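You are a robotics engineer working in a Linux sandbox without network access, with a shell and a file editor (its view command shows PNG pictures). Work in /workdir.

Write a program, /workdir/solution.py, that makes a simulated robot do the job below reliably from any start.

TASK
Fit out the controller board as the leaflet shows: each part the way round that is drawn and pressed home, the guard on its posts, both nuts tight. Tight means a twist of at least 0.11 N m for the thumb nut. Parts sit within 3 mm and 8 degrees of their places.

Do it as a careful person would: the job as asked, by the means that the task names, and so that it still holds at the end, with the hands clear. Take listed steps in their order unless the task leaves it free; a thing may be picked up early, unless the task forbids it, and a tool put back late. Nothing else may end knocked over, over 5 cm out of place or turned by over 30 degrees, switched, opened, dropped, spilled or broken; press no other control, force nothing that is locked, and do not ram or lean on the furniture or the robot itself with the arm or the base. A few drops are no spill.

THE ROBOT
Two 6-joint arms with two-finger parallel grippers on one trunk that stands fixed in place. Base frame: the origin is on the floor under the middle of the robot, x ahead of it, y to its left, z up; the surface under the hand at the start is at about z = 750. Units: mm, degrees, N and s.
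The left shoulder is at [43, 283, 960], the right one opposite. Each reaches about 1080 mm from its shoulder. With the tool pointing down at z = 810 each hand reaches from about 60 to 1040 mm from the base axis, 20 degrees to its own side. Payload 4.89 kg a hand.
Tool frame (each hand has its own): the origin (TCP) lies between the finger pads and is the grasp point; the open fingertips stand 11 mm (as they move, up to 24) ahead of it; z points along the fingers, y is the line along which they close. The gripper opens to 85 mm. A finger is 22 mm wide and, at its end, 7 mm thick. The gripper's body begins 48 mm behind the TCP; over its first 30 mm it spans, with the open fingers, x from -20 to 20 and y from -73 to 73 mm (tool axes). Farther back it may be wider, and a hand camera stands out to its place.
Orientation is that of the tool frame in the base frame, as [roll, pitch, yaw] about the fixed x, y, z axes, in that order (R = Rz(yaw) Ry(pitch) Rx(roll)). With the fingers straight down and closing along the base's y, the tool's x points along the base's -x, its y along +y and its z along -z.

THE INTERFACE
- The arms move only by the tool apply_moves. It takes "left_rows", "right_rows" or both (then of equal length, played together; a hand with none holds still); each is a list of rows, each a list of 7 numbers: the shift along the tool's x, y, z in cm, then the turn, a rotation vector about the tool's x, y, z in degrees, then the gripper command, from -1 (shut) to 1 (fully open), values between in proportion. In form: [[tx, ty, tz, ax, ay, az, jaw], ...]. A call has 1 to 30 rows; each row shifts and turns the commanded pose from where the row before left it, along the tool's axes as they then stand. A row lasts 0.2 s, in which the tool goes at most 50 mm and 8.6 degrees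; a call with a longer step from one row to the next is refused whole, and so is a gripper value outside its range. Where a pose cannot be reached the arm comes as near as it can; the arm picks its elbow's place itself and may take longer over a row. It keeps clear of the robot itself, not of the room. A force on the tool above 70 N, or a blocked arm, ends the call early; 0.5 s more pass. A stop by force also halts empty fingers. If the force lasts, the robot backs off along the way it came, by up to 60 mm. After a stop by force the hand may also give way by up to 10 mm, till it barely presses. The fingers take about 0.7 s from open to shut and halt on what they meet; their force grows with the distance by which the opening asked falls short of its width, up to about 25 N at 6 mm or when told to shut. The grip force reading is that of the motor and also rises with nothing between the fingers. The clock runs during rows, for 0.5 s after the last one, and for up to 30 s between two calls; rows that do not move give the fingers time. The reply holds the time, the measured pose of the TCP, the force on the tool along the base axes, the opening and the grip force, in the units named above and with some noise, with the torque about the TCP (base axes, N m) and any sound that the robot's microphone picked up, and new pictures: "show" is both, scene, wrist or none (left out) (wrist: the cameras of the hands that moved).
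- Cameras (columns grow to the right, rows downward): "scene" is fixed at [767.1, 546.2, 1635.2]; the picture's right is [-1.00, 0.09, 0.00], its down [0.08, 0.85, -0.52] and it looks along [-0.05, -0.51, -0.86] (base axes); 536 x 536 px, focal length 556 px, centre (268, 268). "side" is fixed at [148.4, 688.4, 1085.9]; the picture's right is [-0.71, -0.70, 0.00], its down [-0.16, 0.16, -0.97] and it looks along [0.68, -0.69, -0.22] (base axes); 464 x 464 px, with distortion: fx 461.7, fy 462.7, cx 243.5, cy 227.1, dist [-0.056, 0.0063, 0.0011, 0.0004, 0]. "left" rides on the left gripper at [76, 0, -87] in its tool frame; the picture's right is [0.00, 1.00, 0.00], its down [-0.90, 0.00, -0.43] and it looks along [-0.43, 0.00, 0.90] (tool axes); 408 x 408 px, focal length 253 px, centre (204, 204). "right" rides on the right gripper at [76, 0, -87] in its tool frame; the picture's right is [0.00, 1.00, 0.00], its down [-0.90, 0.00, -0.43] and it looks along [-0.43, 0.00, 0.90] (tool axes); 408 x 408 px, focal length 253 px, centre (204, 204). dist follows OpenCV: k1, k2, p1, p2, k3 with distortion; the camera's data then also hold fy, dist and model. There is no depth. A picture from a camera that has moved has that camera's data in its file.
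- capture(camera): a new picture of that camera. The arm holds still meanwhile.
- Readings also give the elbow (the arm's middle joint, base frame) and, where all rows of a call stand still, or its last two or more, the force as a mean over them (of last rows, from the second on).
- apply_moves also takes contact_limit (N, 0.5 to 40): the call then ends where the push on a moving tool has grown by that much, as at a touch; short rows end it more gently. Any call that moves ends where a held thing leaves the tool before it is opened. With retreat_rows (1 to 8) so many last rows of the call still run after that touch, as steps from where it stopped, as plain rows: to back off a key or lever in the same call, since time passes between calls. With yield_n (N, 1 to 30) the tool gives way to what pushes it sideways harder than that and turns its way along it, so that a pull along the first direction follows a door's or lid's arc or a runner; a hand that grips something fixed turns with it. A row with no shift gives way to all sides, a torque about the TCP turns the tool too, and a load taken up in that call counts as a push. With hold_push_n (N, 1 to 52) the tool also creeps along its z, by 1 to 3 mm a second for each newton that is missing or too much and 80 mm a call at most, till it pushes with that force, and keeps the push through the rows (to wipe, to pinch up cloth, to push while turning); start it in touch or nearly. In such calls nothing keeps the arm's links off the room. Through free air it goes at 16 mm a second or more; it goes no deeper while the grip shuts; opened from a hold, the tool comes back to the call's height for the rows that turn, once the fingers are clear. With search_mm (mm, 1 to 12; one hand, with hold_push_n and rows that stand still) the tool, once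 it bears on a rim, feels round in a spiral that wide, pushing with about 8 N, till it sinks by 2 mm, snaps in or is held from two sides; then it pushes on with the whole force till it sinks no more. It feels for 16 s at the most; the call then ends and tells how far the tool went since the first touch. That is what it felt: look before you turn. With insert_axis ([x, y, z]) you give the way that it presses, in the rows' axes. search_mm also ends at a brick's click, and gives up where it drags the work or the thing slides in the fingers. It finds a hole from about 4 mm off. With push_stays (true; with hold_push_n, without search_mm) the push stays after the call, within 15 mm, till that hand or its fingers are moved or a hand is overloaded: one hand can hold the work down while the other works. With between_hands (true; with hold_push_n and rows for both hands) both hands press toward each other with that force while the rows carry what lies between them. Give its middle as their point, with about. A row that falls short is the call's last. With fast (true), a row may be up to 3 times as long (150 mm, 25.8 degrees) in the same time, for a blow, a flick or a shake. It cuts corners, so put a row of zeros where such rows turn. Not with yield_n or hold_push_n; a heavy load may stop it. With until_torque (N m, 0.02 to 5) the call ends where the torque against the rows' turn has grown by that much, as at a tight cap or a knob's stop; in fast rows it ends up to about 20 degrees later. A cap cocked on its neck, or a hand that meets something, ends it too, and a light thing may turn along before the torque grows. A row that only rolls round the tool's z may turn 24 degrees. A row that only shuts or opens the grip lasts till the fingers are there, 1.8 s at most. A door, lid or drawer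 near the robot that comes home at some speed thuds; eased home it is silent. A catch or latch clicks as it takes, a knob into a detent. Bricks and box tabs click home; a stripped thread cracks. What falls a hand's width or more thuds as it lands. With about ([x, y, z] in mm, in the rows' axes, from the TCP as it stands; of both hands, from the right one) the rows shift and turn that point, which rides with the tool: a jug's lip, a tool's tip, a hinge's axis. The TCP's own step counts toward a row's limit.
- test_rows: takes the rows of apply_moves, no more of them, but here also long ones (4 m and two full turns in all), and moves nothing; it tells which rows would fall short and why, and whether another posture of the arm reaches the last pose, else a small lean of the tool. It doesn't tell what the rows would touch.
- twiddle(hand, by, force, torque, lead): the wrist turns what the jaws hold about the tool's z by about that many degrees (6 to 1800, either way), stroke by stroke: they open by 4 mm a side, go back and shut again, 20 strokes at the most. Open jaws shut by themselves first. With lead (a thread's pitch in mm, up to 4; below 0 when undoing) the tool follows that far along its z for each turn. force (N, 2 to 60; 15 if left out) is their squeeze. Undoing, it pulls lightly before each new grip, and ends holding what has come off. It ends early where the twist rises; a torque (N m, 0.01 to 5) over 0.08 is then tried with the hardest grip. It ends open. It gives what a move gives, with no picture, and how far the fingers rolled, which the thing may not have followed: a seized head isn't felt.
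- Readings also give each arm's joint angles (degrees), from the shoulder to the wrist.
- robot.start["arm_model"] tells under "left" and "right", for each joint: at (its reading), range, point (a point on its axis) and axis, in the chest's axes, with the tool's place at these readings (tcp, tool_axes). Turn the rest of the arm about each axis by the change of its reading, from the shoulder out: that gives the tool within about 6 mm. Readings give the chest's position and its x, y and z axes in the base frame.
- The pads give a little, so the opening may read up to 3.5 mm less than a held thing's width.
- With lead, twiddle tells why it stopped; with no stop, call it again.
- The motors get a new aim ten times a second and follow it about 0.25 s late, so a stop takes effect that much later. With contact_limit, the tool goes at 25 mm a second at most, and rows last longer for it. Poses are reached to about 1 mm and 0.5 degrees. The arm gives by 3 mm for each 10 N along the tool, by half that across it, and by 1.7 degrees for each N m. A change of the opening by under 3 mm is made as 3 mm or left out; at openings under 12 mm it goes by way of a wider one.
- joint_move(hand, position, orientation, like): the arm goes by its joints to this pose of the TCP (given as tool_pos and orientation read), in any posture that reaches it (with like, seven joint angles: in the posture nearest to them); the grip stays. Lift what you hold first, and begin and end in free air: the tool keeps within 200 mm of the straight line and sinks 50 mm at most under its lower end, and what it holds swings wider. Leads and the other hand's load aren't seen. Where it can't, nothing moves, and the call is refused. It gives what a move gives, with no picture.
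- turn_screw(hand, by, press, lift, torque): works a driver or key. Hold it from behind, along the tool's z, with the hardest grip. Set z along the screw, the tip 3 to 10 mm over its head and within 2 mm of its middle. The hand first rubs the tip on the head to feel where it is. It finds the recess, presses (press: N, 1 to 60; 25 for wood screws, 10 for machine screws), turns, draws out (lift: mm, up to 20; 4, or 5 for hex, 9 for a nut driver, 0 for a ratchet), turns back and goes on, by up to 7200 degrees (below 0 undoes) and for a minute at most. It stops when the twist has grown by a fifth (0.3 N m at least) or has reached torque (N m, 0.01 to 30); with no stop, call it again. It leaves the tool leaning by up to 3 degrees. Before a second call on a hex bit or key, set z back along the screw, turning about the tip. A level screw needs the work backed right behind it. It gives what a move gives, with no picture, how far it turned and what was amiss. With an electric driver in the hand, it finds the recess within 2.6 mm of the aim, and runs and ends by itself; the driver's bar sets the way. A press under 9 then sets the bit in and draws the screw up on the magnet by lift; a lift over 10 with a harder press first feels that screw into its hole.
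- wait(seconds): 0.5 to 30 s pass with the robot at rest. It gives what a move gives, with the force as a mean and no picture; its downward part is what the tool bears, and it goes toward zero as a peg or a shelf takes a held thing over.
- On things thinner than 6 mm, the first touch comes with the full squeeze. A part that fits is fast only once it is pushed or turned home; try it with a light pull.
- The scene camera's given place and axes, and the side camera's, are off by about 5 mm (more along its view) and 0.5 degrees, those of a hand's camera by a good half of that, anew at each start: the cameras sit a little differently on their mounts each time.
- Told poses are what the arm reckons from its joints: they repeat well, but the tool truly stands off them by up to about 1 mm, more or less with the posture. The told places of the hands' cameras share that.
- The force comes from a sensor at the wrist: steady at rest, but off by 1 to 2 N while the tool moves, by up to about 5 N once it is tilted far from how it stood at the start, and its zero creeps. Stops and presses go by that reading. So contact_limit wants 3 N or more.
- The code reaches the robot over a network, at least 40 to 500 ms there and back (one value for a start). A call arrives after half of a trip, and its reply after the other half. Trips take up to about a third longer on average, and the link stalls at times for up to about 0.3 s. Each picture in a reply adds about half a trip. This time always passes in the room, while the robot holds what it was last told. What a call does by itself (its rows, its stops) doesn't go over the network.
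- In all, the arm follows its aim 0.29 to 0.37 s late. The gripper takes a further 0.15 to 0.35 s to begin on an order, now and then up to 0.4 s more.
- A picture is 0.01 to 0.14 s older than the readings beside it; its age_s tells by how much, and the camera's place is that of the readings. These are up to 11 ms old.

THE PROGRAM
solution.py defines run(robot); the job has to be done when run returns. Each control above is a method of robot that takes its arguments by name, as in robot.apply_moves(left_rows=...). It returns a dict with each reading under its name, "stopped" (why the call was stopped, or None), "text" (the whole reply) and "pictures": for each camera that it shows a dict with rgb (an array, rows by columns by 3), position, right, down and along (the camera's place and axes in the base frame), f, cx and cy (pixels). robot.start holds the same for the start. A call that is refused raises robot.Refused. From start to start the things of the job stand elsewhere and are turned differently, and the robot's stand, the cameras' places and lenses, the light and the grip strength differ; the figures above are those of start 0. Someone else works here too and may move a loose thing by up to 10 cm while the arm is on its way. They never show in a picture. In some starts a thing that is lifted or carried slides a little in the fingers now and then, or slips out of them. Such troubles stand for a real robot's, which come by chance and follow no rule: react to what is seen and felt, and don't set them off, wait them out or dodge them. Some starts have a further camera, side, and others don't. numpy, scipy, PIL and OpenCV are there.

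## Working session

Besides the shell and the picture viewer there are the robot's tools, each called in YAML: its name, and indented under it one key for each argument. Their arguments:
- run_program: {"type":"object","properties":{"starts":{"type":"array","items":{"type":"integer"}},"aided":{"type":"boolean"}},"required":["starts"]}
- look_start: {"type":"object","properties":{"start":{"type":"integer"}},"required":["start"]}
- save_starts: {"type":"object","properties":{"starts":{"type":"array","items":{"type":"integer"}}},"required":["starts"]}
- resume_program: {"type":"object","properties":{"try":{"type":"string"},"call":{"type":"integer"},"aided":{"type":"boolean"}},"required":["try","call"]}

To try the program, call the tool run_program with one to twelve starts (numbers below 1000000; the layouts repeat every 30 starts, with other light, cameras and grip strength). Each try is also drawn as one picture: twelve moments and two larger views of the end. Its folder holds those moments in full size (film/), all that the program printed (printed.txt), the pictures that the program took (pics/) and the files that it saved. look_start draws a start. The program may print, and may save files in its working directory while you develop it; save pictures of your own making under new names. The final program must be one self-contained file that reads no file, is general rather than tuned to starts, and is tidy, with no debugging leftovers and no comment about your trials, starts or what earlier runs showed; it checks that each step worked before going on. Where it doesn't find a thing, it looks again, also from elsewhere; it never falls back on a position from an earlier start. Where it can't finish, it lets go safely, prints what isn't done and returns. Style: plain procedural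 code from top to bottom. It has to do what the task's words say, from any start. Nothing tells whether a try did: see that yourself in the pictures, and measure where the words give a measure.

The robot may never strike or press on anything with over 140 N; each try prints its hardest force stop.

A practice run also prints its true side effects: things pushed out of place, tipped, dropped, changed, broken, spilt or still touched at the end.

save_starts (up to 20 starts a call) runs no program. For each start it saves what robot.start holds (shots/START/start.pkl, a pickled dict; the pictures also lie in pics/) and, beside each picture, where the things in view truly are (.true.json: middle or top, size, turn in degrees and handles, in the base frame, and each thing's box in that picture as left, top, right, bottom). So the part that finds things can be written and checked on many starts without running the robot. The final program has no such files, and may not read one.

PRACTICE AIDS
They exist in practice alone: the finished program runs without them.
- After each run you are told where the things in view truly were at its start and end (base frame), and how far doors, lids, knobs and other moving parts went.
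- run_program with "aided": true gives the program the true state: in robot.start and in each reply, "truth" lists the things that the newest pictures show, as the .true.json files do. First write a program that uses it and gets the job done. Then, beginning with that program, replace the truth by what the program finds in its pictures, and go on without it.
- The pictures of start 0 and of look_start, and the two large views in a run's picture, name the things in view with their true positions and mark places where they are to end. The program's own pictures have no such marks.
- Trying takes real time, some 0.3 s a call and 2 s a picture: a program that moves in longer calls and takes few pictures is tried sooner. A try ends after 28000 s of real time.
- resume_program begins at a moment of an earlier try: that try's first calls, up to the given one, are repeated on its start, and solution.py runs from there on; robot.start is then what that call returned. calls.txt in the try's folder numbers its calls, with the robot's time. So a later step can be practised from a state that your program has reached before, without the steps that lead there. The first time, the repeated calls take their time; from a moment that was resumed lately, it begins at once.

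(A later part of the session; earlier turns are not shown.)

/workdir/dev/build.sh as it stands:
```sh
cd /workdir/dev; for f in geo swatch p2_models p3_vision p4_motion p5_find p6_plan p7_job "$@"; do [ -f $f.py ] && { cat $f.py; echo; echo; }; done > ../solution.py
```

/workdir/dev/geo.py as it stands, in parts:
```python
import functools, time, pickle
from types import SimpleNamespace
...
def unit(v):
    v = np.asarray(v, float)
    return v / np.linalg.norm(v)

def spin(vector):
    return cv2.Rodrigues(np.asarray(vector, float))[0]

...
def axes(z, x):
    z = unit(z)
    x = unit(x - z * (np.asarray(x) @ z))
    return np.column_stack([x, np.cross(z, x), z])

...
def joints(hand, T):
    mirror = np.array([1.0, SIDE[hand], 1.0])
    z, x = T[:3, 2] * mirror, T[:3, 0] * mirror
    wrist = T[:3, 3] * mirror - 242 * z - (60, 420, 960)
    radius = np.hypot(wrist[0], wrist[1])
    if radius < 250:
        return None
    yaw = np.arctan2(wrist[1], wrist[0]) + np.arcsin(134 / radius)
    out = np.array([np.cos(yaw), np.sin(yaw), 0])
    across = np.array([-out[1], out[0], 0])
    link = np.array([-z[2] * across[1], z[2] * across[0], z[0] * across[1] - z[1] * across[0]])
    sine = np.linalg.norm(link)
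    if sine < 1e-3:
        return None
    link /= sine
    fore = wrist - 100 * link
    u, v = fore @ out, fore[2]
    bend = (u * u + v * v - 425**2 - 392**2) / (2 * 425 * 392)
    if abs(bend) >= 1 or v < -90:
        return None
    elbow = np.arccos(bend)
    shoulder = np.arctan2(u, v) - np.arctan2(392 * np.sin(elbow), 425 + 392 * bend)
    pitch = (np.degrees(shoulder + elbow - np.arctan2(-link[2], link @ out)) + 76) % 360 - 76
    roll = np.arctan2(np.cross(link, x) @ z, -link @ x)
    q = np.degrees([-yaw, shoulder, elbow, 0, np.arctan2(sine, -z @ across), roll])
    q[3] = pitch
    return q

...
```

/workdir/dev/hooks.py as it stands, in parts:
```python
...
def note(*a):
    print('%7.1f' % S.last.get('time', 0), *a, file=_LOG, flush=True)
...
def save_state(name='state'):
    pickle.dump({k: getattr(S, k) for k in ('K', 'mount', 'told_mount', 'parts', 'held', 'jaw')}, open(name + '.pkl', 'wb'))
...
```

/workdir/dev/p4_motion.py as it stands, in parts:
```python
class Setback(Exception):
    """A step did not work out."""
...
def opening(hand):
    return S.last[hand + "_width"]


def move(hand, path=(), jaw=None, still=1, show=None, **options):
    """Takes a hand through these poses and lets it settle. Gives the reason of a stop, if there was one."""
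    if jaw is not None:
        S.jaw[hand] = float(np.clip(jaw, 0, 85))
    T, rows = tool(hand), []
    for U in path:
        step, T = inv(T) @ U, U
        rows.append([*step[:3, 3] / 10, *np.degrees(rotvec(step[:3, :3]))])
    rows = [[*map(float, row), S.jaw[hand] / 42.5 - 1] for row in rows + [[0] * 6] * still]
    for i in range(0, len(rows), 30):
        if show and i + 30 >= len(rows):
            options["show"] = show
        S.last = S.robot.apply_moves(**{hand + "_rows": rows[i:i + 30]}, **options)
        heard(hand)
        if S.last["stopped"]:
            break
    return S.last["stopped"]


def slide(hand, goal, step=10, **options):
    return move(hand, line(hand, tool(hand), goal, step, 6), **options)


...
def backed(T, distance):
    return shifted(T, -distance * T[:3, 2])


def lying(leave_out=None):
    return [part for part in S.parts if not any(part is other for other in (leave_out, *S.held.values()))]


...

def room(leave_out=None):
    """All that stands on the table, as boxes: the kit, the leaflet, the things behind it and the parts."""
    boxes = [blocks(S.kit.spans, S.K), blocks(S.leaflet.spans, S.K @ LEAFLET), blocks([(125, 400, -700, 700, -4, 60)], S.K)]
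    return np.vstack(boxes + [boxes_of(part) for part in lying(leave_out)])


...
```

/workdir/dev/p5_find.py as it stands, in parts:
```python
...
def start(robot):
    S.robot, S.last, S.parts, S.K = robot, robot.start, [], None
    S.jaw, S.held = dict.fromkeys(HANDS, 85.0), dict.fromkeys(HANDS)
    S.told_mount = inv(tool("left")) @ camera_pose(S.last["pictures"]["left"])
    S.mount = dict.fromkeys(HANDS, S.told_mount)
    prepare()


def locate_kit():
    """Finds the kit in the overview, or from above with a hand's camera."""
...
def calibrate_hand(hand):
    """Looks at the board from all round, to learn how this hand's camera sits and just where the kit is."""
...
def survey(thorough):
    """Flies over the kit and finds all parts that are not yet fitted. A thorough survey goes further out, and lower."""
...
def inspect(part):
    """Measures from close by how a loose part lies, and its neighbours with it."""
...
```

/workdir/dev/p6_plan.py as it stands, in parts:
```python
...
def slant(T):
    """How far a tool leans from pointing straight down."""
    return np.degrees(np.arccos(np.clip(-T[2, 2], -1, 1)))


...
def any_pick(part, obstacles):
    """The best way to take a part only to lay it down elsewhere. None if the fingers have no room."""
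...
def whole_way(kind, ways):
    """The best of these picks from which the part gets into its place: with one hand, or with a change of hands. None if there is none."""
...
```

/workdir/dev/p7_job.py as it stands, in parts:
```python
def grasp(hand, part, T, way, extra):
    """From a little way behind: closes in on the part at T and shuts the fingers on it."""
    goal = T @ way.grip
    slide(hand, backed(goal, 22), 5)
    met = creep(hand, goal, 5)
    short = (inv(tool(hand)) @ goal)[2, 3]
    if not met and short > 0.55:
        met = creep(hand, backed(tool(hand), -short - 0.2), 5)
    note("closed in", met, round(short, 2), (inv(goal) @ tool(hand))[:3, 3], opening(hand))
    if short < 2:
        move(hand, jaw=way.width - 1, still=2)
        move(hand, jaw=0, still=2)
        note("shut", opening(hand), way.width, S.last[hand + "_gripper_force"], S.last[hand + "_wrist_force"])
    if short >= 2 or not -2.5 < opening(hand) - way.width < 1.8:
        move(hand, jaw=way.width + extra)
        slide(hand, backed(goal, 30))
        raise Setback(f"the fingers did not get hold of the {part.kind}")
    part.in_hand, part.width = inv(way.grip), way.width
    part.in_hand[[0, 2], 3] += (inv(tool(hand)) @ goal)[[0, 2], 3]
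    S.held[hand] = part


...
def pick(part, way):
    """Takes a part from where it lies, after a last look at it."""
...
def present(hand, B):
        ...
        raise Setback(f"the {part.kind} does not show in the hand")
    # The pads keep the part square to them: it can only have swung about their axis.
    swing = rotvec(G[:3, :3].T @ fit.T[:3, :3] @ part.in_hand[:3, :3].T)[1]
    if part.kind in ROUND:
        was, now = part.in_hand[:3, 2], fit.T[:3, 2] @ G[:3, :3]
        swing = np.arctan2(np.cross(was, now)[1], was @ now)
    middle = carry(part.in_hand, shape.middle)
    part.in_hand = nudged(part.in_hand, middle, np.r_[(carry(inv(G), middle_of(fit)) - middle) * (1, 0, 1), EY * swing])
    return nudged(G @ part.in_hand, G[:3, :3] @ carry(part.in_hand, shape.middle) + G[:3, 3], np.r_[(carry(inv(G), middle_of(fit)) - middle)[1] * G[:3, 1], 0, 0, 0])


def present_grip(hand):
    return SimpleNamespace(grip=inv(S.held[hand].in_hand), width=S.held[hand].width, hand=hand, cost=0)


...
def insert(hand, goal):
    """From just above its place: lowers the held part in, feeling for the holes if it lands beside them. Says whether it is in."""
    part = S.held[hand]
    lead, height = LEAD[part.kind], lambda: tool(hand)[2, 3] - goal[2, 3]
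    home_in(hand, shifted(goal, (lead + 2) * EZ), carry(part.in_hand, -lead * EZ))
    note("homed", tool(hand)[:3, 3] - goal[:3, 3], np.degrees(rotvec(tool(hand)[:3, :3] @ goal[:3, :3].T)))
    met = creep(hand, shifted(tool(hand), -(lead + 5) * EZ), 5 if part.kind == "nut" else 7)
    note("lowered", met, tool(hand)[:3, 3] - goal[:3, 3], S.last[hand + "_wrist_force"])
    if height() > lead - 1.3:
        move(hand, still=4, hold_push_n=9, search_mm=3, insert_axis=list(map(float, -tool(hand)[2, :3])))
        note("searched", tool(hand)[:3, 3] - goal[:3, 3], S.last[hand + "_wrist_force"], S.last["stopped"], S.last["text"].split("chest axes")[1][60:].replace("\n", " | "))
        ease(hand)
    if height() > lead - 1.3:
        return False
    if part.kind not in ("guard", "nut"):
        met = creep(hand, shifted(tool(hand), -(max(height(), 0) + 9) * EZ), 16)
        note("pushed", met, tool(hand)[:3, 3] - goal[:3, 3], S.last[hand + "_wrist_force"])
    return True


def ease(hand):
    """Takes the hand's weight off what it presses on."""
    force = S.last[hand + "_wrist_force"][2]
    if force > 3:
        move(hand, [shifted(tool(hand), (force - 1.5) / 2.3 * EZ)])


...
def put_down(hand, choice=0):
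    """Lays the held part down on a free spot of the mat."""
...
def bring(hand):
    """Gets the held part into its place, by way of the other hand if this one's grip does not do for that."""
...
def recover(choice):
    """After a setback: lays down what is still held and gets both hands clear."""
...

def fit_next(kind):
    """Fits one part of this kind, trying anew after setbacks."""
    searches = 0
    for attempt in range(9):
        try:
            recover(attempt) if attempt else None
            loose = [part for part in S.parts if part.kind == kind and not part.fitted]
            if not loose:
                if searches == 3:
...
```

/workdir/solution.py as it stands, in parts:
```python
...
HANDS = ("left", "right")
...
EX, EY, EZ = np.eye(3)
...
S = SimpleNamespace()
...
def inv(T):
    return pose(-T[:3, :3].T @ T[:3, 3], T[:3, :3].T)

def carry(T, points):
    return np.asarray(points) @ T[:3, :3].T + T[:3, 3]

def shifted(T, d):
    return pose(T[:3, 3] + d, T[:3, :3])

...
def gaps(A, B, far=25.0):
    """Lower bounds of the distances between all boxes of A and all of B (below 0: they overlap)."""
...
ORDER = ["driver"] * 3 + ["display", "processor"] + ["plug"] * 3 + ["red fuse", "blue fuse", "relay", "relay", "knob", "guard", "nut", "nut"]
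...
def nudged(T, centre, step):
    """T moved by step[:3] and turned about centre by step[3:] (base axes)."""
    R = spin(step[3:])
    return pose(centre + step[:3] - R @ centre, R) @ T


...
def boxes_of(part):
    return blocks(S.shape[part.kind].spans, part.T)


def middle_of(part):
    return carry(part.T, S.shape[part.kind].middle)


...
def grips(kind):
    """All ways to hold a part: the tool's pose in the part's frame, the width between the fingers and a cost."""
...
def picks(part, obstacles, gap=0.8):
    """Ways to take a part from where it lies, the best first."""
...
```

View /workdir/start0/pics/000_scene.png

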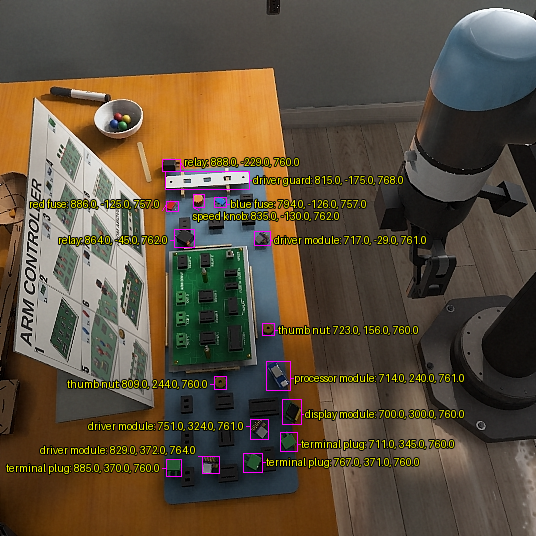

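```bash
cd /workdir; tail -40 runs/010_start0/log.txt | cut -c1-400; head -5 runs/010_start0/calls.txt | cut -c1-300; tail -12 runs/010_start0/calls.txt | cut -c1-400; cat runs/010_start0/printed.txt | tail -30 | cut -c1-300; cat dev/r_mot.py
```

```text
  683.6 shut 19.6 19.4 24.4 [-1.0, -1.1, 1.8] 
  686.0 lifted None [-0.3, -1.0, -1.0] 19.6
  686.0 in hand nut [-0.07  0.14 -0.04] [0.   0.08 0.  ] score 0.93 0.34 width 19.6
  689.6 in hand nut [-0.08  0.02 -0.05] [ 0.  -0.1 -0. ] score 1.03 0.39 width 19.6
  689.6 board [ 0.22  0.55 -0.01] [-0.  -0.   0.1] 0.23
  691.9 in hand nut [0.08 0.05 0.06] [0.   0.08 0.  ] score 1.07 0.41 width 19.6
  691.9 board [ 0.03  0.75 -0.04] [-0.   -0.    0.13] 0.21
  693.6    down [0.44 0.13 8.9 ] [ 0.2 -0.2  0. ] 19.6 None 
  695.0    down [0.34 0.03 8.7 ] [-0.9 -0.8  2.5] 19.6 None 
  696.4    down [ 0.04 -0.07  8.7 ] [0.1 0.1 2.9] 19.6 None 
  697.8    down [ 0.34 -0.17  8.6 ] [-0.3 -0.3  7.8] 19.6 None 
  699.2    down [0.24 0.03 7.9 ] [2.6 0.1 9.3] 19.6 None 
  700.6    down [ 0.14 -0.07  3.6 ] [-1.6 -2.1 14. ] 19.6 None 
  702.0    down [-0.06  1.63 -4.1 ] [0.3 2.6 8.9] 19.6 None 
  702.0 in hand nut [ 0.19 -0.15  0.13] [ 0.   -0.02 -0.  ] score 0.29 0.07 width 19.6
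  762.7 time: 762.7
left_tool_pos: [826.3, 202.1, 826.4]
left_orientation: [-179.7, 0.3, 7.1]
left_wrist_force: [-1.2, -0.3, 0.2]
left_mean force: [-1.24, -0.55, 0.26]
left_moment: [0.07, -0.17, 0.01]
left_width: 29.6
left_gripper_force: 0.1
left_joint angles: [6.3, 50.8, 0.0, 63.3, 113.7, 90.2, -166.6]
left_elbow: [385.8, 376.8, 1229.0]
right_tool_pos: [629.7, -350.2, 949.9]
right_orientation: [-179.8, 0.0, -180.0]
right_wrist_force: [-0.3, -0.3, 1.0]
right_mean force: [-0.38, -0.28, 0.95]
right_moment: [0.04, -0.03, -0.01]
right_width: 38.8
right_gripper_force: 0.1
right_joint angles: [-6.4, 14.9, 0.0, 102.3, 117.2, 90.2, -6.5]
right_elbow: [169.1, -425.1, 1371.1]
chest position: [0.0, -0.1, 959.9]
chest axes: [[1.0, 0.0, 0.0], [0.0, 1.0, 0.0], [0.0, 0.0, 1.0]]
fingers rolled: 881.0
strokes: 7
  766.3 glance nut [-0.93 -1.08 -0.53] 0.0 score 0.88 0.26
  766.3 truth ('thumb nut', [826.0, 202.0, 811.0], 157.0, 0) wanted [826.05 199.86 808.52]
1 4.7 s apply_moves
2 10.1 s apply_moves
3 13.7 s apply_moves
4 17.0 s apply_moves
5 21.8 s apply_moves
268 691.9 s apply_moves
269 693.6 s apply_moves
270 695.0 s apply_moves
271 696.4 s apply_moves
272 697.8 s apply_moves
273 699.2 s apply_moves
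274 700.6 s apply_moves
275 702.0 s apply_moves
276 702.1 s capture
277 762.7 s twiddle
278 764.3 s apply_moves
279 766.3 s apply_moves
def run(robot):
    try:
        start(robot); S.K=pose([820,100,754]); h='left'
        move(h,line(h,tool(h),pose([728,100,800],DOWN)),jaw=0,still=4)
        def rows(r,**o):
            S.last=robot.apply_moves(left_rows=[[*map(float,x),S.jaw[h]/42.5-1] for x in r],**o)
            note('  ',S.last['left_tool_pos'],S.last['left_orientation'],S.last['left_wrist_force'],S.last['stopped'])
        Z=[0]*6
        note(S.last['text'])
        note('zero rows')
        for k in range(6): rows([Z]*2)
        note('wait')
        for k in range(2): S.last=robot.wait(seconds=1); note('  ',S.last['left_tool_pos'])
        note('0.3 mm in y')
        for k in range(8): rows([[0,.03,0,0,0,0],Z,Z])
        note('0.3 mm in z')
        for k in range(8): rows([[0,0,.03,0,0,0],Z,Z])
        note('2 mm in z')
        for k in range(6): rows([[0,0,.2,0,0,0],Z,Z])
        note('2 mm in z, limit')
        for k in range(4): rows([[0,0,-.1,0,0,0]]*2+[Z,Z],contact_limit=5)
        for w in (0,20):
            move(h,line(h,tool(h),pose([728,100,783],DOWN)),jaw=w,still=4)
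            note('touch',w,opening(h),tip(opening(h)),tool(h)[:3,3])
            rows([[0,0,.05,0,0,0]]*28,contact_limit=4); note(S.last['text'][:100])
            rows([Z]*3);rows([Z]*3)
            for k in range(3): rows([[0,0,.1,0,0,0],Z,Z])
            for k in range(4): rows([[0,0,-.1,0,0,0],Z,Z])
        note('push'); rows([Z]*10,hold_push_n=15); note(S.last['text'][-300:]); rows([Z]*2); rows([Z]*2)
        move(h,line(h,tool(h),pose([728,100,850],DOWN)))
    except Exception: note(traceback.format_exc()); print(traceback.format_exc()[-300:])
```

```bash
cd /workdir/dev; python - <<'E'
import re
s=open('p7_job.py').read()
s=s.replace('''    if short >= 2 or not -2.5 < opening(hand) - way.width < 1.8:
        move(hand, jaw=way.width + extra)
        slide(hand, backed(goal, 30))
        raise Setback(f"the fingers did not get hold of the {part.kind}")
    part.in_hand, part.width = inv(way.grip), way.width
''','''    if short >= 2 or not (3 if way.rough else way.width - 2.5) < opening(hand) < way.width + 1.8:
        move(hand, jaw=way.width + extra)
        slide(hand, backed(goal, 30))
        raise Setback(f"the fingers did not get hold of the {part.kind}")
    part.in_hand, part.width = inv(way.grip), opening(hand) if way.rough else way.width
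''')
s=s.replace('''    return nudged(G @ part.in_hand, G[:3, :3] @ carry(part.in_hand, shape.middle) + G[:3, 3], np.r_[(carry(inv(G), middle_of(fit)) - middle)[1] * G[:3, 1], 0, 0, 0])
''','''    return shifted(G @ part.in_hand, middle_of(fit) - carry(G @ part.in_hand, shape.middle))
''')
s=s.replace("width=S.held[hand].width, hand=hand, cost=0)","width=S.held[hand].width, hand=hand, rough=False, cost=0)")
s=s.replace('''def ease(hand):
    """Takes the hand's weight off what it presses on."""
    force = S.last[hand + "_wrist_force"][2]
    if force > 3:
''','''def ease(hand):
    """Takes the hand's weight off what it presses on."""
    force = S.last[hand + "_wrist_force"][2] - S.unloaded
    if force > 3:
''')
s=s.replace('''    note("homed",''','''    S.unloaded = S.last[hand + "_wrist_force"][2]
    note("homed",''')
i=s.index('def fit_next(kind)')
s=s[:i]+'''def make_room(part):
    """Moves a part that cannot be fitted from where it lies to a free spot, or else a neighbour that is in the fingers' way."""
    way, place = any_pick(part, room(part)), middle_of(part)
    for other in sorted(lying(part), key=lambda other: gaps(boxes_of(other), boxes_of(part), 60).min())[:3]:
        if way is None and not other.fitted and any_pick(part, room(part, other)):
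            inspect(other)
            way = any_pick(other, room(other))
            part = other if way else part
    if way is None:
        raise Setback(f"there is no room for the fingers at the {part.kind}")
    note("STAGING", part.kind, way.hand, way.rough, way.width, way.extra, round(way.cost, 1))
    pick(part, way)
    put_down(way.hand, part.tries)


def fit_next(kind):
    """Fits one part of this kind, trying anew after setbacks. Says whether it did."""
    searches = 0
    for attempt in range(10):
        try:
            if attempt:
                recover(attempt)
            while searches < 3 and not any(part.kind == kind and not part.fitted for part in S.parts):
                searches += 1
                survey(searches > 1)
            loose = [part for part in S.parts if part.kind == kind and not part.fitted]
            if not loose:
                return False
            part = min(loose, key=lambda part: (part.tries, -part.score))
            part.tries += 1
            inspect(part)
            way = whole_way(kind, picks(part, grips(kind), 0.7, room(part)))
            if way:
                note("plan", kind, way.hand, way.width, way.extra, way.grip[:3, 2], carry(way.grip, 24 * EZ), round(way.cost, 1))
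                pick(part, way)
                bring(way.hand)
                return True
            if all(other.tries for other in loose):
                make_room(part)
        except (Setback, S.robot.Refused) as trouble:
            note("SETBACK", kind, trouble)
    return False
'''
open('p7_job.py','w').write(s)
s=open('p4_motion.py').read()
s=s.replace("        heard(hand)\n",'''        S.snaps += any(words.startswith("heard") and "snap" in words for words in S.last["text"].splitlines())\n''')
s=s.replace('''def lying(leave_out=None):
    return [part for part in S.parts if not any(part is other for other in (leave_out, *S.held.values()))]''','''def lying(*leave_out):
    return [part for part in S.parts if not any(part is other for other in (*leave_out, *S.held.values()))]''')
s=s.replace("def room(leave_out=None):","def room(*leave_out):").replace("for part in lying(leave_out)])","for part in lying(*leave_out)])")
open('p4_motion.py','w').write(s)
s=open('p5_find.py').read()
s=s.replace("S.robot, S.last, S.parts, S.K = robot, robot.start, [], None","S.robot, S.last, S.parts, S.K, S.snaps = robot, robot.start, [], None, 0")
open('p5_find.py','w').write(s)
E
cat >> hooks.py <<'E'
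ALWAYS_PRESS = False
def test_error(kind): return np.zeros(3)
class Logged:
    def __init__(self, robot):
        self.robot, self.start, self.Refused, self.n, self.f = robot, robot.start, robot.Refused, 0, open('moves.txt', 'a')
    def __getattr__(self, name):
        def call(**k):
            c0 = time.process_time() - getattr(self, 'c', 0) if 'c' in vars(self) else 0
            try: r = getattr(self.robot, name)(**k)
            except self.Refused as e:
                print('REFUSED', name, e, file=self.f, flush=True); raise
            self.n += 1; self.c = time.process_time()
            h = k.get('hand') or k.get('camera') or ('left' if 'left_rows' in k else 'right')
            rows = k.get(h + '_rows', [])
            extra = [l for l in r['text'].split('\n') if not l.startswith(('left', 'right', 'chest', 'time'))]
            print(self.n, r.get('time'), 'cpu %.1f' % c0, name[:7], h, len(rows), {a: b for a, b in k.items() if 'rows' not in a and a != 'hand'} or '', r.get(h + '_tool_pos'), r.get(h + '_orientation'), r.get(h + '_wrist_force'), r.get(h + '_width'), ' | '.join(extra)[:400], file=self.f, flush=True)
            if any('heard' in l for l in extra) or (r.get('stopped') and 'contact_limit' not in k): note('      >>', name, ' | '.join(extra)[:300])
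            return r
        return call
E
cat > r_full.py <<'E'
def run(robot):
    try:
        start(Logged(robot))
        pickle.dump(robot.start.get('truth'), open('truth.pkl', 'wb'))
        locate_kit()
        S.tag = 'cal'
        for hand in HANDS[::-1]:
            calibrate_hand(hand)
        survey(False)
        failed = []
        for kind in ORDER:
            note('=====', kind, 'call', S.robot.n)
            save_state('at%d' % S.robot.n)
            try:
                if not fit_next(kind):
                    note('FAILED', kind); failed.append(kind)
                    recover(0)
            except Exception:
                note(traceback.format_exc()); failed.append(kind + '!')
                recover(0)
        recover(0)
        save_state('end')
        print('failed', failed)
    except Exception: note(traceback.format_exc()); print(traceback.format_exc()[-300:])
E
bash build.sh hooks r_full; cd ..; python -m pyflakes solution.py 2>/dev/null || python -c "import ast;ast.parse(open('solution.py').read())"; export OMP_NUM_THREADS=1; python -m cProfile -s tottime dev/pl.py 008_start0 2>&1 | head -40
```

```text
008_start0 [820. 100.]
    driv l> 11; driv l> 8; driv r> 6; disp l 22; proc l 19; plug l> 14; plug l> 16; plug l> 10; red  NO(picks /('r', True, 17, 6.5) seats lr tilt 90 at [  66. -225.    3.]); blue r> 14; rela r> 8; rela r> 13; knob r 11; guar r 14; nut l 13; nut l 13 0.8
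         42950705 function calls (42935631 primitive calls) in 78.806 seconds

   Ordered by: internal time

   ncalls  tottime  percall  cumtime  percall filename:lineno(function)
   507366   14.540    0.000   14.540    0.000 {method 'reduce' of 'numpy.ufunc' objects}
     6077   12.961    0.002   30.558    0.005 geo.py:109(gaps)
   301120    7.066    0.000   18.530    0.000 numeric.py:1556(cross)
   170111    6.094    0.000   15.550    0.000 geo.py:49(joints)
  1806720    4.071    0.000    6.362    0.000 numeric.py:1420(normalize_axis_tuple)
       10    3.601    0.360   23.027    2.303 p6_plan.py:22(grips)
   903360    2.675    0.000   10.280    0.000 numeric.py:1482(moveaxis)
   502372    1.637    0.000    4.078    0.000 _linalg.py:2623(norm)
   568486    1.556    0.000    4.376    0.000 p6_plan.py:71(slant)
   568503    1.246    0.000    1.246    0.000 _methods.py:98(_clip)
     6028    1.062    0.000    1.256    0.000 geo.py:89(spread)
       10    1.036    0.104   13.988    1.399 p6_plan.py:154(takeover)
  1157106    0.923    0.000    0.923    0.000 {built-in method numpy.array}
   141399    0.880    0.000   11.820    0.000 geo.py:30(axes)
    70419    0.816    0.000    1.481    0.000 _methods.py:150(_var)
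  3613440    0.782    0.000    1.141    0.000 numeric.py:1469(<genexpr>)
5888512/5887202    0.773    0.000    0.773    0.000 {built-in method builtins.len}
   141418    0.701    0.000    1.020    0.000 _shape_base_impl.py:628(column_stack)
   285143    0.585    0.000    2.104    0.000 geo.py:14(unit)
  2794440    0.570    0.000    0.570    0.000 {built-in method numpy.lib.array_utils.normalize_axis_index}
   568503    0.566    0.000    2.740    0.000 fromnumeric.py:2241(clip)
   205877    0.543    0.000    0.737    0.000 _twodim_base_impl.py:176(eye)
       32    0.536    0.017   24.486    0.765 p6_plan.py:117(seats)
   568503    0.525    0.000    1.771    0.000 {method 'clip' of 'numpy.generic' objects}
     6077    0.515    0.000    0.515    0.000 {method 'nonzero' of 'numpy.ndarray' objects}
       17    0.515    0.030   15.536    0.914 p6_plan.py:88(picks)
   496305    0.508    0.000    0.508    0.000 {method 'dot' of 'numpy.ndarray' objects}
    12474    0.481    0.000    0.481    0.000 {built-in method numpy._core._multiarray_umath.c_einsum}
   912898    0.473    0.000    0.491    0.000 {built-in method builtins.sorted}
  2104212    0.472    0.000    0.473    0.000 {built-in method builtins.isinstance}
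   602636    0.470    0.000    0.470    0.000 {method 'astype' of 'numpy.ndarray' objects}
     9788    0.461    0.000   33.452    0.003 p6_plan.py:9(jaws_gap)
        1    0.442    0.442    0.725    0.725 p3_vision.py:17(colour_table)
```

```bash
cd /workdir/dev; python - <<'E'
s=open('geo.py').read()
s=s.replace("import functools, time, pickle","import functools, math, time, pickle")
s=s.replace('''def spin(vector):''','''def cross(a, b):
    return np.array([a[1] * b[2] - a[2] * b[1], a[2] * b[0] - a[0] * b[2], a[0] * b[1] - a[1] * b[0]])

def spin(vector):''')
s=s.replace("return np.column_stack([x, np.cross(z, x), z])","return np.array([x, cross(z, x), z]).T")
s=s.replace("roll = np.arctan2(np.cross(link, x) @ z, -link @ x)","roll = np.arctan2(cross(link, x) @ z, -link @ x)")
s=s.replace("return v / np.linalg.norm(v)","return v / math.sqrt(v @ v)")
open('geo.py','w').write(s)
s=open('p6_plan.py').read()
s=s.replace("return np.degrees(np.arccos(np.clip(-T[2, 2], -1, 1)))","return math.degrees(math.acos(max(-1, min(-T[2, 2], 1))))")
open('p6_plan.py','w').write(s)
E
bash build.sh hooks r_full; cd ..; export OMP_NUM_THREADS=1; time python dev/pl.py 008_start0
```

```text
008_start0 [820. 100.]
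    driv l> 11; driv l> 8; driv r> 6; disp l 22; proc l 19; plug l> 14; plug l> 16; plug l> 10; red  NO(picks /('r', True, 17, 6.5) seats lr tilt 90 at [  66. -225.    3.]); blue r> 14; rela r> 8; rela r> 13; knob r 11; guar r 14; nut l 13; nut l 13 0.7
real	0m47.652s
user	0m47.316s
sys	0m0.316s
```

run_program:
  starts: [0,2]
  aided: true

```text
start 0: the program ran to its end; ended at 2559 s after 747 calls; force stops 0; side effects: none; picture: runs/012_start0/film.png
truly, at the start (base frame, mm): driver guard middle [815.0, -175.0, 768.0], turned 0.0 degrees; processor module middle [714.0, 240.0, 761.0], turned -64.0 degrees; display module middle [700.0, 300.0, 760.0], turned 61.0 degrees; driver module middle [717.0, -29.0, 761.0], turned 35.0 degrees; driver module middle [751.0, 324.0, 761.0], turned 137.0 degrees; driver module middle [829.0, 372.0, 764.0], turned 24.0 degrees; terminal plug middle [885.0, 370.0, 760.0], turned -6.0 degrees; terminal plug middle [711.0, 345.0, 760.0], turned -155.0 degrees; terminal plug middle [767.0, 371.0, 760.0], turned -121.0 degrees; red fuse middle [886.0, -125.0, 757.0], turned 28.0 degrees; blue fuse middle [794.0, -126.0, 757.0], turned 20.0 degrees; relay middle [864.0, -45.0, 762.0], turned -127.0 degrees; relay middle [888.0, -229.0, 760.0], turned 86.0 degrees; speed knob middle [835.0, -130.0, 762.0], turned 116.0 degrees; thumb nut middle [809.0, 244.0, 760.0], turned -47.0 degrees; thumb nut middle [723.0, 156.0, 760.0], turned -15.0 degrees
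truly, at the end (base frame, mm): driver guard middle [827.0, 130.0, 800.0], turned 90.0 degrees; processor module middle [781.0, 174.0, 778.0], turned -90.0 degrees; display module middle [781.0, 114.0, 777.0], turned -90.0 degrees; driver module middle [827.0, 130.0, 782.0], turned -90.0 degrees; driver module middle [827.0, 170.0, 782.0], turned -90.0 degrees; driver module middle [722.0, 1.0, 766.0], turned 30.0 degrees; terminal plug middle [871.0, 130.0, 780.0], turned -90.0 degrees; terminal plug middle [871.0, 90.0, 780.0], turned -90.0 degrees; terminal plug middle [871.0, 170.0, 780.0], turned -90.0 degrees; red fuse middle [781.0, 74.0, 779.0], turned 90.0 degrees; blue fuse middle [781.0, 47.0, 779.0], turned 90.0 degrees; relay middle [826.0, 16.0, 786.0], turned -90.0 degrees; relay middle [867.0, 16.0, 785.0], turned -90.0 degrees; speed knob middle [781.0, 10.0, 784.0], turned -167.0 degrees; thumb nut middle [827.0, 202.0, 808.0], turned 6.0 degrees; thumb nut middle [827.0, 58.0, 808.0], turned -62.0 degrees
failed ['driver']

start 2: the program ran to its end; ended at 2328 s after 695 calls; force stops 0; side effects: none; picture: runs/012_start2/film.png
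truly, at the start (base frame, mm): driver guard middle [765.0, -225.0, 768.0], turned 0.0 degrees; processor module middle [778.0, 381.0, 760.0], turned 115.0 degrees; display module middle [647.0, 291.0, 759.0], turned -142.0 degrees; driver module middle [850.0, 283.0, 760.0], turned 3.0 degrees; driver module middle [666.0, 194.0, 761.0], turned -170.0 degrees; driver module middle [646.0, 375.0, 759.0], turned 156.0 degrees; terminal plug middle [648.0, 246.0, 760.0], turned -67.0 degrees; terminal plug middle [862.0, 369.0, 758.0], turned -113.0 degrees; terminal plug middle [699.0, 357.0, 760.0], turned 80.0 degrees; red fuse middle [834.0, -191.0, 757.0], turned 21.0 degrees; blue fuse middle [770.0, -184.0, 757.0], turned -8.0 degrees; relay middle [836.0, -266.0, 762.0], turned -47.0 degrees; relay middle [653.0, -257.0, 762.0], turned -152.0 degrees; speed knob middle [672.0, -35.0, 762.0], turned -90.0 degrees; thumb nut middle [705.0, 203.0, 760.0], turned 115.0 degrees; thumb nut middle [642.0, 118.0, 756.0], turned 154.0 degrees
truly, at the end (base frame, mm): driver guard middle [777.0, 78.0, 800.0], turned 90.0 degrees; processor module middle [731.0, 122.0, 777.0], turned -90.0 degrees; display module middle [731.0, 62.0, 777.0], turned -90.0 degrees; driver module middle [777.0, 38.0, 782.0], turned -90.0 degrees; driver module middle [777.0, 78.0, 782.0], turned -90.0 degrees; driver module middle [777.0, 118.0, 782.0], turned -89.0 degrees; terminal plug middle [821.0, 38.0, 781.0], turned 90.0 degrees; terminal plug middle [821.0, 78.0, 780.0], turned -90.0 degrees; terminal plug middle [820.0, 119.0, 781.0], turned -90.0 degrees; red fuse middle [836.0, -190.0, 757.0], turned 21.0 degrees; blue fuse middle [731.0, -5.0, 779.0], turned 90.0 degrees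; relay middle [817.0, -36.0, 785.0], turned -90.0 degrees; relay middle [776.0, -36.0, 786.0], turned -89.0 degrees; speed knob middle [731.0, -42.0, 784.0], turned -91.0 degrees; thumb nut middle [776.0, 150.0, 808.0], turned 166.0 degrees; thumb nut middle [777.0, 6.0, 808.0], turned 121.0 degrees
failed ['red fuse']
```

```bash
cd /workdir; grep -v "kit \[" runs/012_start0/log.txt | cut -c1-230 | head -170
```

```text
   22.4 calibrated right [820.01  99.92 754.05] [-1.07  1.54  0.9 ] [0.44 0.46 0.44 0.44 0.41 0.44]
   48.4 calibrated left [819.91  99.89 754.43] [ 0.57 -0.38  1.47] [0.45 0.48 0.41 0.44 0.45 0.44]
   76.4 surveyed [('guard', [815.0, -175.0, 768.0], 0.96), ('knob', [835.0, -130.0, 762.0], 1.11), ('nut', [723.0, 155.0, 760.0], 1.08), ('nut', [809.0, 243.0, 759.0], 1.08), ('driver', [750.0, 323.0, 761.0], 1.07), ('relay', [889
   76.4 ===== driver call 27
  103.7 inspect driver left [750.98 323.69 761.38] moved [0.75 0.56 0.43] 5.9 tilt 103.0 score 1.06 0.31 ('driver module', [751.0, 324.0, 761.0], 137.0, 103)
  103.7 plan driver left 20.8 10 [ 0.  1. -0.] [ 0.   -2.54 -4.  ] 12.1
  113.7 glance driver [ 0.16 -0.21  0.07] 0.0 score 1.07 0.33
  119.4 closed in False -0.39 [ 0.5  -0.68  0.39] 31.2
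  122.8 shut 20.8 20.8 23.1 [-0.5, -0.1, 0.3]
  124.9 lifted [-0.7, 0.0, -0.3] 20.8
  139.6 other hand sees [-0.75  0.3  -0.49] [1.43 2.15 1.16] score 0.64 0.24
  139.6 take 10.2 [ 0.5   0.   -0.87] [ 4.47  0.   11.96] 13.3
  147.0 closed in False -0.16 [-0.3   0.43  0.16] 19.2
  149.9 shut 10.4 10.2 23.3 [0.6, -3.8, 2.0]
  153.5 given 10.4
  162.6 glance driver [-0.24  0.1  -0.14] 0.0 score 0.62 0.28
  167.8 homed [0.08 0.66 8.2 ] [-0.17 -0.06  0.39]
  170.0 lowered True [0.38 0.36 5.3 ] [-1.0, -2.5, 2.1]
  170.0       >> apply_moves the right tool went since the first touch: [0.2, 0.2, -1.4] | stopped in row 4 (right hand): it sank and bears again, or is held from two sides; the commanded pose is now the measured one
  175.1 searched [0.48 0.46 3.7 ] [0.6, -2.4, 0.8] stopped in row 4 (right hand): it sank and bears again, or is held from two sides; the commanded pose is now the measured one  | stopped in row 4 (right hand): it sank and bears a
  177.2 pushed True [0.18 0.46 3.4 ] [0.6, -2.6, -0.1]
  182.6       >> apply_moves heard: snap
  186.8 pressed -2.98 [-4.0, -7.8, 26.2]
  190.2 glance driver [0.06 0.08 0.03] 0.0 score 0.83 0.29
  190.2 SEATED driver 1 ('driver module', [826.0, 168.0, 781.0], -90.0, 0) wanted [826.16 168.04 781.3 ]
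  190.2 ===== driver call 62
  200.9 inspect driver left [829.31 371.57 763.36] moved [ 0.1   0.08 -0.16] 4.3 tilt 103.0 score 1.08 0.33 ('driver module', [829.0, 372.0, 764.0], 32.0, 103)
  200.9 plan driver left 20.8 10 [0.   0.97 0.26] [ 0.    0.08 -2.12] 8.7
  211.7 glance driver [ 0.02 -0.04  0.01] 0.0 score 0.86 0.27
  217.2 closed in False -0.67 [ 0.42 -0.06  0.67] 31.2
  220.2 shut 21.2 20.8 24.4 [-0.3, 0.1, -0.4]
  222.4 lifted [0.0, -0.2, -1.1] 21.2
  237.7 other hand sees [ 0.62  0.03 -0.26] [ 3.    1.08 -0.52] score 0.56 0.26
  237.7 take 10.2 [ 0.26  0.   -0.97] [ 3.1   0.   10.12] 10.2
  245.8 closed in False 0.01 [-0.15  0.9  -0.02] 19.2
  248.8 shut 10.4 10.2 18.7 [-0.2, -1.9, 3.6]
  252.4 given 10.4
  261.8 glance driver [0.23 0.11 0.14] 0.0 score 0.71 0.33
  263.9 homed [0.05 0.22 8.65] [ 0.19  0.03 -0.03]
  266.4 lowered True [ 0.35 -0.08  5.65] [-0.1, -1.7, 2.3]
  266.4       >> apply_moves the right tool went since the first touch: [3.9, 0.2, -3.7] | stopped in row 4 (right hand): it sank and bears again, or is held from two sides; the commanded pose is now the measured one
  276.6 searched [4.25 0.12 1.55] [1.4, -0.6, -0.3] stopped in row 4 (right hand): it sank and bears again, or is held from two sides; the commanded pose is now the measured one  | stopped in row 4 (right hand): it sank and bears 
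  279.5 pushed True [4.05 0.22 0.85] [0.5, -1.5, 0.0]
  288.1 pressed 1.56 [-0.8, -0.9, 3.1]
  289.6 SETBACK driver the driver does not go home
  299.8 inspect driver right [717.23 -28.68 760.96] moved [ 0.15  0.18 -0.24] 2.7 tilt 100.4 score 0.91 0.31 ('driver module', [717.0, -29.0, 761.0], 35.0, 103)
  299.8 plan driver right 20.8 10 [0.   0.97 0.26] [ 0.    4.91 -0.83] 6.5
  309.3 glance driver [ 0.02 -0.16  0.01] 0.0 score 0.87 0.35
  314.9 closed in False 0.42 [ 0.78  0.62 -0.42] 31.2
  317.7 shut 20.8 20.8 24.1 [-0.9, -0.5, 0.5]
  319.9 lifted [-0.6, -1.0, 0.3] 20.8
  331.2 other hand sees [ 1.71 -0.28  1.21] [-0.24  3.43 -0.22] score 0.61 0.29
  331.2 take 10.2 [ 0.  0. -1.] [ 1.    0.   11.15] 8.1
  341.3 closed in False 1.33 [-0.06  0.15  0.23] 19.6
  344.9 shut 10.0 10.2 22.6 [-0.7, 0.5, 1.7]
  348.9 given 10.0
  356.1 glance driver [ 0.3  -0.03  0.2 ] 0.0 score 0.48 0.23
  360.2 homed [-0.17 -0.42 15.22] [ 0.1  -0.33 -0.17]
  361.0 lowered True [ 0.93 -0.42 15.72] [-1.3, -1.9, 4.1]
  378.0 searched [ 1.73  0.48 16.02] [-2.6, -3.6, 8.9] None , 1.0]]
  383.1 SETBACK driver the left hand fell short
  390.4 put down [720.1    0.44 765.7 ] [ 0.27 -0.57 -2.68]
  406.5 inspect driver right [720.37   0.22 765.63] moved [-0.28 -0.19 -0.1 ] 0.3 tilt 0.0 score 0.67 0.2 ('driver module', [721.0, 0.0, 766.0], 150.0, 0)
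  406.5 plan driver left 10.2 10 [ 0.  0. -1.] [1.   0.   5.15] 10.8
  418.6 glance driver [0.23 0.5  0.13] 0.0 score 0.86 0.27
  424.4 closed in False -0.18 [ 0.1  -0.15  0.17] 21.2
  427.6 shut 10.0 10.2 22.7 [-0.7, -1.1, 0.1]
  429.7 lifted [-0.3, -0.4, -1.0] 10.0
  434.6 SETBACK driver the left hand fell short
  436.6 SETBACK driver the left hand fell short
  444.9 put down [720.51   0.24 766.05] [ 0.64  0.28 -0.53]
  459.1 inspect driver right [721.29   0.59 765.31] moved [ 0.55 -0.56 -0.74] 0.8 tilt 0.0 score 0.85 0.26 ('driver module', [721.0, 0.0, 766.0], 30.0, 0)
  459.1 plan driver left 10.2 10 [ 0.  0. -1.] [1.   0.   5.15] 11.1
  469.8 glance driver [-0.16  0.23 -0.08] 0.0 score 0.82 0.23
  475.4 closed in False -0.49 [ 0.11 -0.23  0.49] 21.2
  478.6 shut 10.0 10.2 22.5 [-0.8, -0.3, 0.0]
  480.9 lifted [-0.5, -0.5, -0.8] 10.0
  485.7 SETBACK driver the left hand fell short
  490.0 SETBACK driver the left hand fell short
  498.1 put down [721.17   0.95 766.5 ] [-0.06 -0.25 -0.85]
  511.2 inspect driver right [720.78   0.84 765.74] moved [ 0.03 -0.36 -0.26] 0.4 tilt 0.0 score 0.83 0.26 ('driver module', [721.0, 1.0, 766.0], -90.0, 0)
  511.2 plan driver left 10.2 10 [ 0.  0. -1.] [1.   0.   5.15] 10.3
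  521.6 glance driver [-0.27  0.07 -0.15] 0.0 score 0.84 0.25
  527.2 closed in False 0.08 [ 0.03 -0.57 -0.08] 21.2
  530.4 shut 10.4 10.2 23.1 [-0.6, 0.0, 0.2]
  532.6 lifted [-0.5, 0.1, -1.3] 10.4
  535.2 glance driver [ 0.19 -0.07  0.12] 0.0 score 0.49 0.25
  540.4 homed [-0.83 -0.21  7.61] [ 0.2   0.4  -0.25]
  542.4 lowered True [-0.33 -0.21  5.81] [-0.3, -0.1, 0.8]
  542.4       >> apply_moves the left tool went since the first touch: [0.4, 0.4, -2.5] | stopped in row 4 (left hand): it sank and bears again, or is held from two sides; the commanded pose is now the measured one
  555.2 searched [0.27 0.09 3.11] [-1.0, -1.0, 1.2] stopped in row 4 (left hand): it sank and bears again, or is held from two sides; the commanded pose is now the measured one , 1.0]] | stopped in row 4 (left hand): it sank and b
  557.0 pushed True [ 0.27 -0.01  3.11] [-1.3, -0.6, 1.6]
  562.0       >> apply_moves heard: snap | stopped in row 14 (left hand): the force on the tool changed by as much as was asked; the commanded pose now lies on the row's line, as far along as the tool got
  565.5 pressed 0.37 [-0.9, -0.7, 4.6]
  568.7 glance driver [0.09 0.02 0.04] 0.0 score 0.8 0.29
  568.7 SEATED driver 1 ('driver module', [827.0, 130.0, 781.0], -90.0, 0) wanted [827.57 129.74 781.34]
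  568.7 ===== driver call 186
  596.3 surveyed [('guard', [816.0, -173.0, 768.0], 0.99), ('knob', [836.0, -129.0, 763.0], 1.13), ('blue fuse', [796.0, -125.0, 757.0], 1.1), ('relay', [889.0, -228.0, 759.0], 1.08), ('nut', [809.0, 245.0, 760.0], 1.04), ('red fu
  628.0 inspect driver left [854.93 156.9  779.22] moved [ 0.3  -0.31  0.43] 1.4 tilt 180.0 score 0.71 0.21 ('driver module', [855.0, 157.0, 779.0], -132.0, 180)
  628.0 STAGING driver left False 15.6 10 5.7
  643.4 glance driver [0.2  0.11 0.11] 0.0 score 0.75 0.23
  650.5 closed in False 0.57 [0.35 0.14 0.53] 25.6
  653.5 shut 16.0 15.6 18.8 [-0.7, -0.8, 0.1]
  655.6 lifted [-0.9, -0.7, -0.6] 16.0
  665.6 put down [721.1    1.29 765.84] [0.23 0.11 0.39]
  679.8 inspect driver right [721.48   1.01 765.14] moved [ 0.36 -0.41 -0.67] 0.4 tilt 180.0 score 0.79 0.25 ('driver module', [721.0, 1.0, 766.0], 30.0, 180)
  679.8 STAGING driver left False 15.6 10 4.9
  697.9 glance driver [-0.03  0.   -0.01] 0.0 score 0.7 0.19
  704.8 closed in False -0.16 [ 0.64 -0.05  0.16] 24.0
  707.8 shut 16.0 15.6 18.6 [-1.2, -0.8, 0.5]
  710.0 lifted [-0.7, -0.3, -0.6] 16.0
  716.9 put down [720.79   1.8  766.21] [ 0.22  0.19 -0.45]
  730.9 inspect driver right [720.52   1.69 766.32] moved [-0.38  0.48  0.31] 0.2 tilt 180.0 score 0.63 0.16 ('driver module', [721.0, 2.0, 766.0], -30.0, 180)
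  730.9 STAGING driver right False 15.6 10 4.8
  742.5 glance driver [ 0.07 -0.29  0.04] 0.0 score 0.78 0.24
  748.2 closed in False -0.03 [-0.6  -0.21  0.03] 26.0
  751.2 shut 16.0 15.6 19.0 [0.0, 0.3, 1.2]
  753.4 lifted [-0.1, -0.6, 0.4] 16.0
  760.1 put down [720.58   1.31 765.76] [-0.03 -0.31  0.57]
  775.6 inspect driver right [721.01   1.23 765.78] moved [-0.27 -0.2  -0.46] 0.2 tilt 180.0 score 0.74 0.22 ('driver module', [721.0, 1.0, 766.0], -90.0, 180)
  775.6 STAGING driver left False 15.6 10 4.6
  794.3 glance driver [-0.1  -0.09 -0.05] 0.0 score 0.81 0.24
  799.9 closed in False 0.3 [ 0.07  0.35 -0.3 ] 24.0
  802.9 shut 16.0 15.6 18.5 [-0.5, -0.5, 0.2]
  805.1 lifted [-0.7, -0.7, -0.7] 16.0
  813.6 put down [720.54   1.43 766.2 ] [ 0.52 -0.34 -0.7 ]
  828.9 inspect driver right [720.59   1.42 765.51] moved [-0.25  0.09 -0.34] 0.3 tilt 180.0 score 0.83 0.27 ('driver module', [721.0, 1.0, 766.0], 30.0, 180)
  828.9 STAGING driver left False 15.6 10 4.8
  844.0 glance driver [0.28 0.01 0.15] 0.0 score 0.69 0.18
  849.7 closed in False 0.2 [-0.26 -0.35 -0.2 ] 24.0
  852.7 shut 16.0 15.6 18.7 [-1.0, -0.5, 2.6]
  854.9 lifted [-1.1, -0.6, -0.4] 16.0
  861.7 put down [721.25   0.96 766.19] [ 0.2  0.  -0.5]
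  876.0 inspect driver right [720.8    0.98 766.49] moved [-0.16 -0.22  0.77] 180.0 tilt 173.3 score 0.67 0.19 ('driver module', [721.0, 1.0, 766.0], -30.0, 180)
  876.0 STAGING driver right False 15.6 10 5.1
  886.0 glance driver [ 0.01 -0.34  0.01] 0.0 score 0.86 0.3
  891.7 closed in False 0.25 [ 0.6  -0.26 -0.25] 25.6
  894.7 shut 16.4 15.6 17.6 [-0.4, -0.1, 1.1]
  896.9 lifted [0.4, 0.2, 0.6] 16.0
  903.4 put down [720.63   1.31 765.78] [ 0.08 -0.01  1.27]
  917.8 inspect driver right [721.45  -0.33 765.42] moved [ 0.15 -1.62 -0.42] 179.9 tilt 180.0 score 0.8 0.25 ('driver module', [721.0, 0.0, 766.0], -90.0, 180)
  917.8 STAGING driver right False 15.6 10 4.6
  931.4 glance driver [-0.15 -0.01 -0.08] 0.0 score 0.88 0.28
  937.0 closed in False -0.37 [-0.51  0.56  0.37] 25.2
  940.1 shut 16.0 15.6 23.8 [-0.2, -0.1, 0.9]
  942.3 lifted [0.0, -0.5, 0.2] 16.0
  950.5 put down [720.9    1.37 766.01] [ 0.16 -0.11 -0.24]
  967.0 inspect driver right [720.89   1.51 765.55] moved [-0.23  0.12 -0.64] 0.4 tilt 180.0 score 0.76 0.24 ('driver module', [721.0, 2.0, 766.0], 30.0, 180)
  967.0 STAGING driver left False 15.6 10 4.8
  984.8 glance driver [0.05 0.43 0.03] 0.0 score 0.66 0.17
  990.4 closed in False 0.2 [-0.16  0.34 -0.2 ] 24.0
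  993.4 shut 16.0 15.6 18.6 [-1.2, -0.5, 0.1]
  995.6 lifted [-0.9, -0.2, -0.5] 16.0
 1002.4 put down [720.91   1.48 766.17] [ 0.25 -0.59 -0.67]
 1016.4 inspect driver right [721.1    0.61 765.81] moved [ 0.24 -0.73 -0.04] 0.5 tilt 180.0 score 0.68 0.19 ('driver module', [721.0, 1.0, 766.0], -30.0, 180)
 1016.4 STAGING driver right False 15.6 10 4.9
 1025.1 glance driver [-0.05 -0.18 -0.03] 0.0 score 0.69 0.2
 1030.7 closed in False -0.13 [ 0.03 -0.43  0.13] 25.6
 1033.6 shut 16.0 15.6 18.7 [0.1, 0.0, 0.9]
 1035.8 lifted [-0.4, -0.5, 0.2] 16.0
 1042.3 put down [720.92   1.31 765.74] [ 0.31  0.39 -0.01]
 1057.2 inspect driver right [721.71   1.13 766.  ] moved [ 0.56 -0.17  0.07] 0.5 tilt 180.0 score 0.73 0.21 ('driver module', [722.0, 1.0, 766.0], -90.0, 180)
 1057.2 STAGING driver left False 15.6 10 4.6
 1072.3 glance driver [0.04 0.15 0.02] 0.0 score 0.74 0.21
 1077.9 closed in False -0.45 [-0.03 -0.01  0.45] 24.0
 1080.8 shut 16.0 15.6 18.5 [-1.1, -0.4, 0.5]
 1083.0 lifted [-1.4, -0.2, -0.8] 16.0
 1091.3 put down [720.85   1.34 766.1 ] [ 0.62 -0.25  0.04]
 1094.4 FAILED driver
 1098.6 ===== display call 346
```

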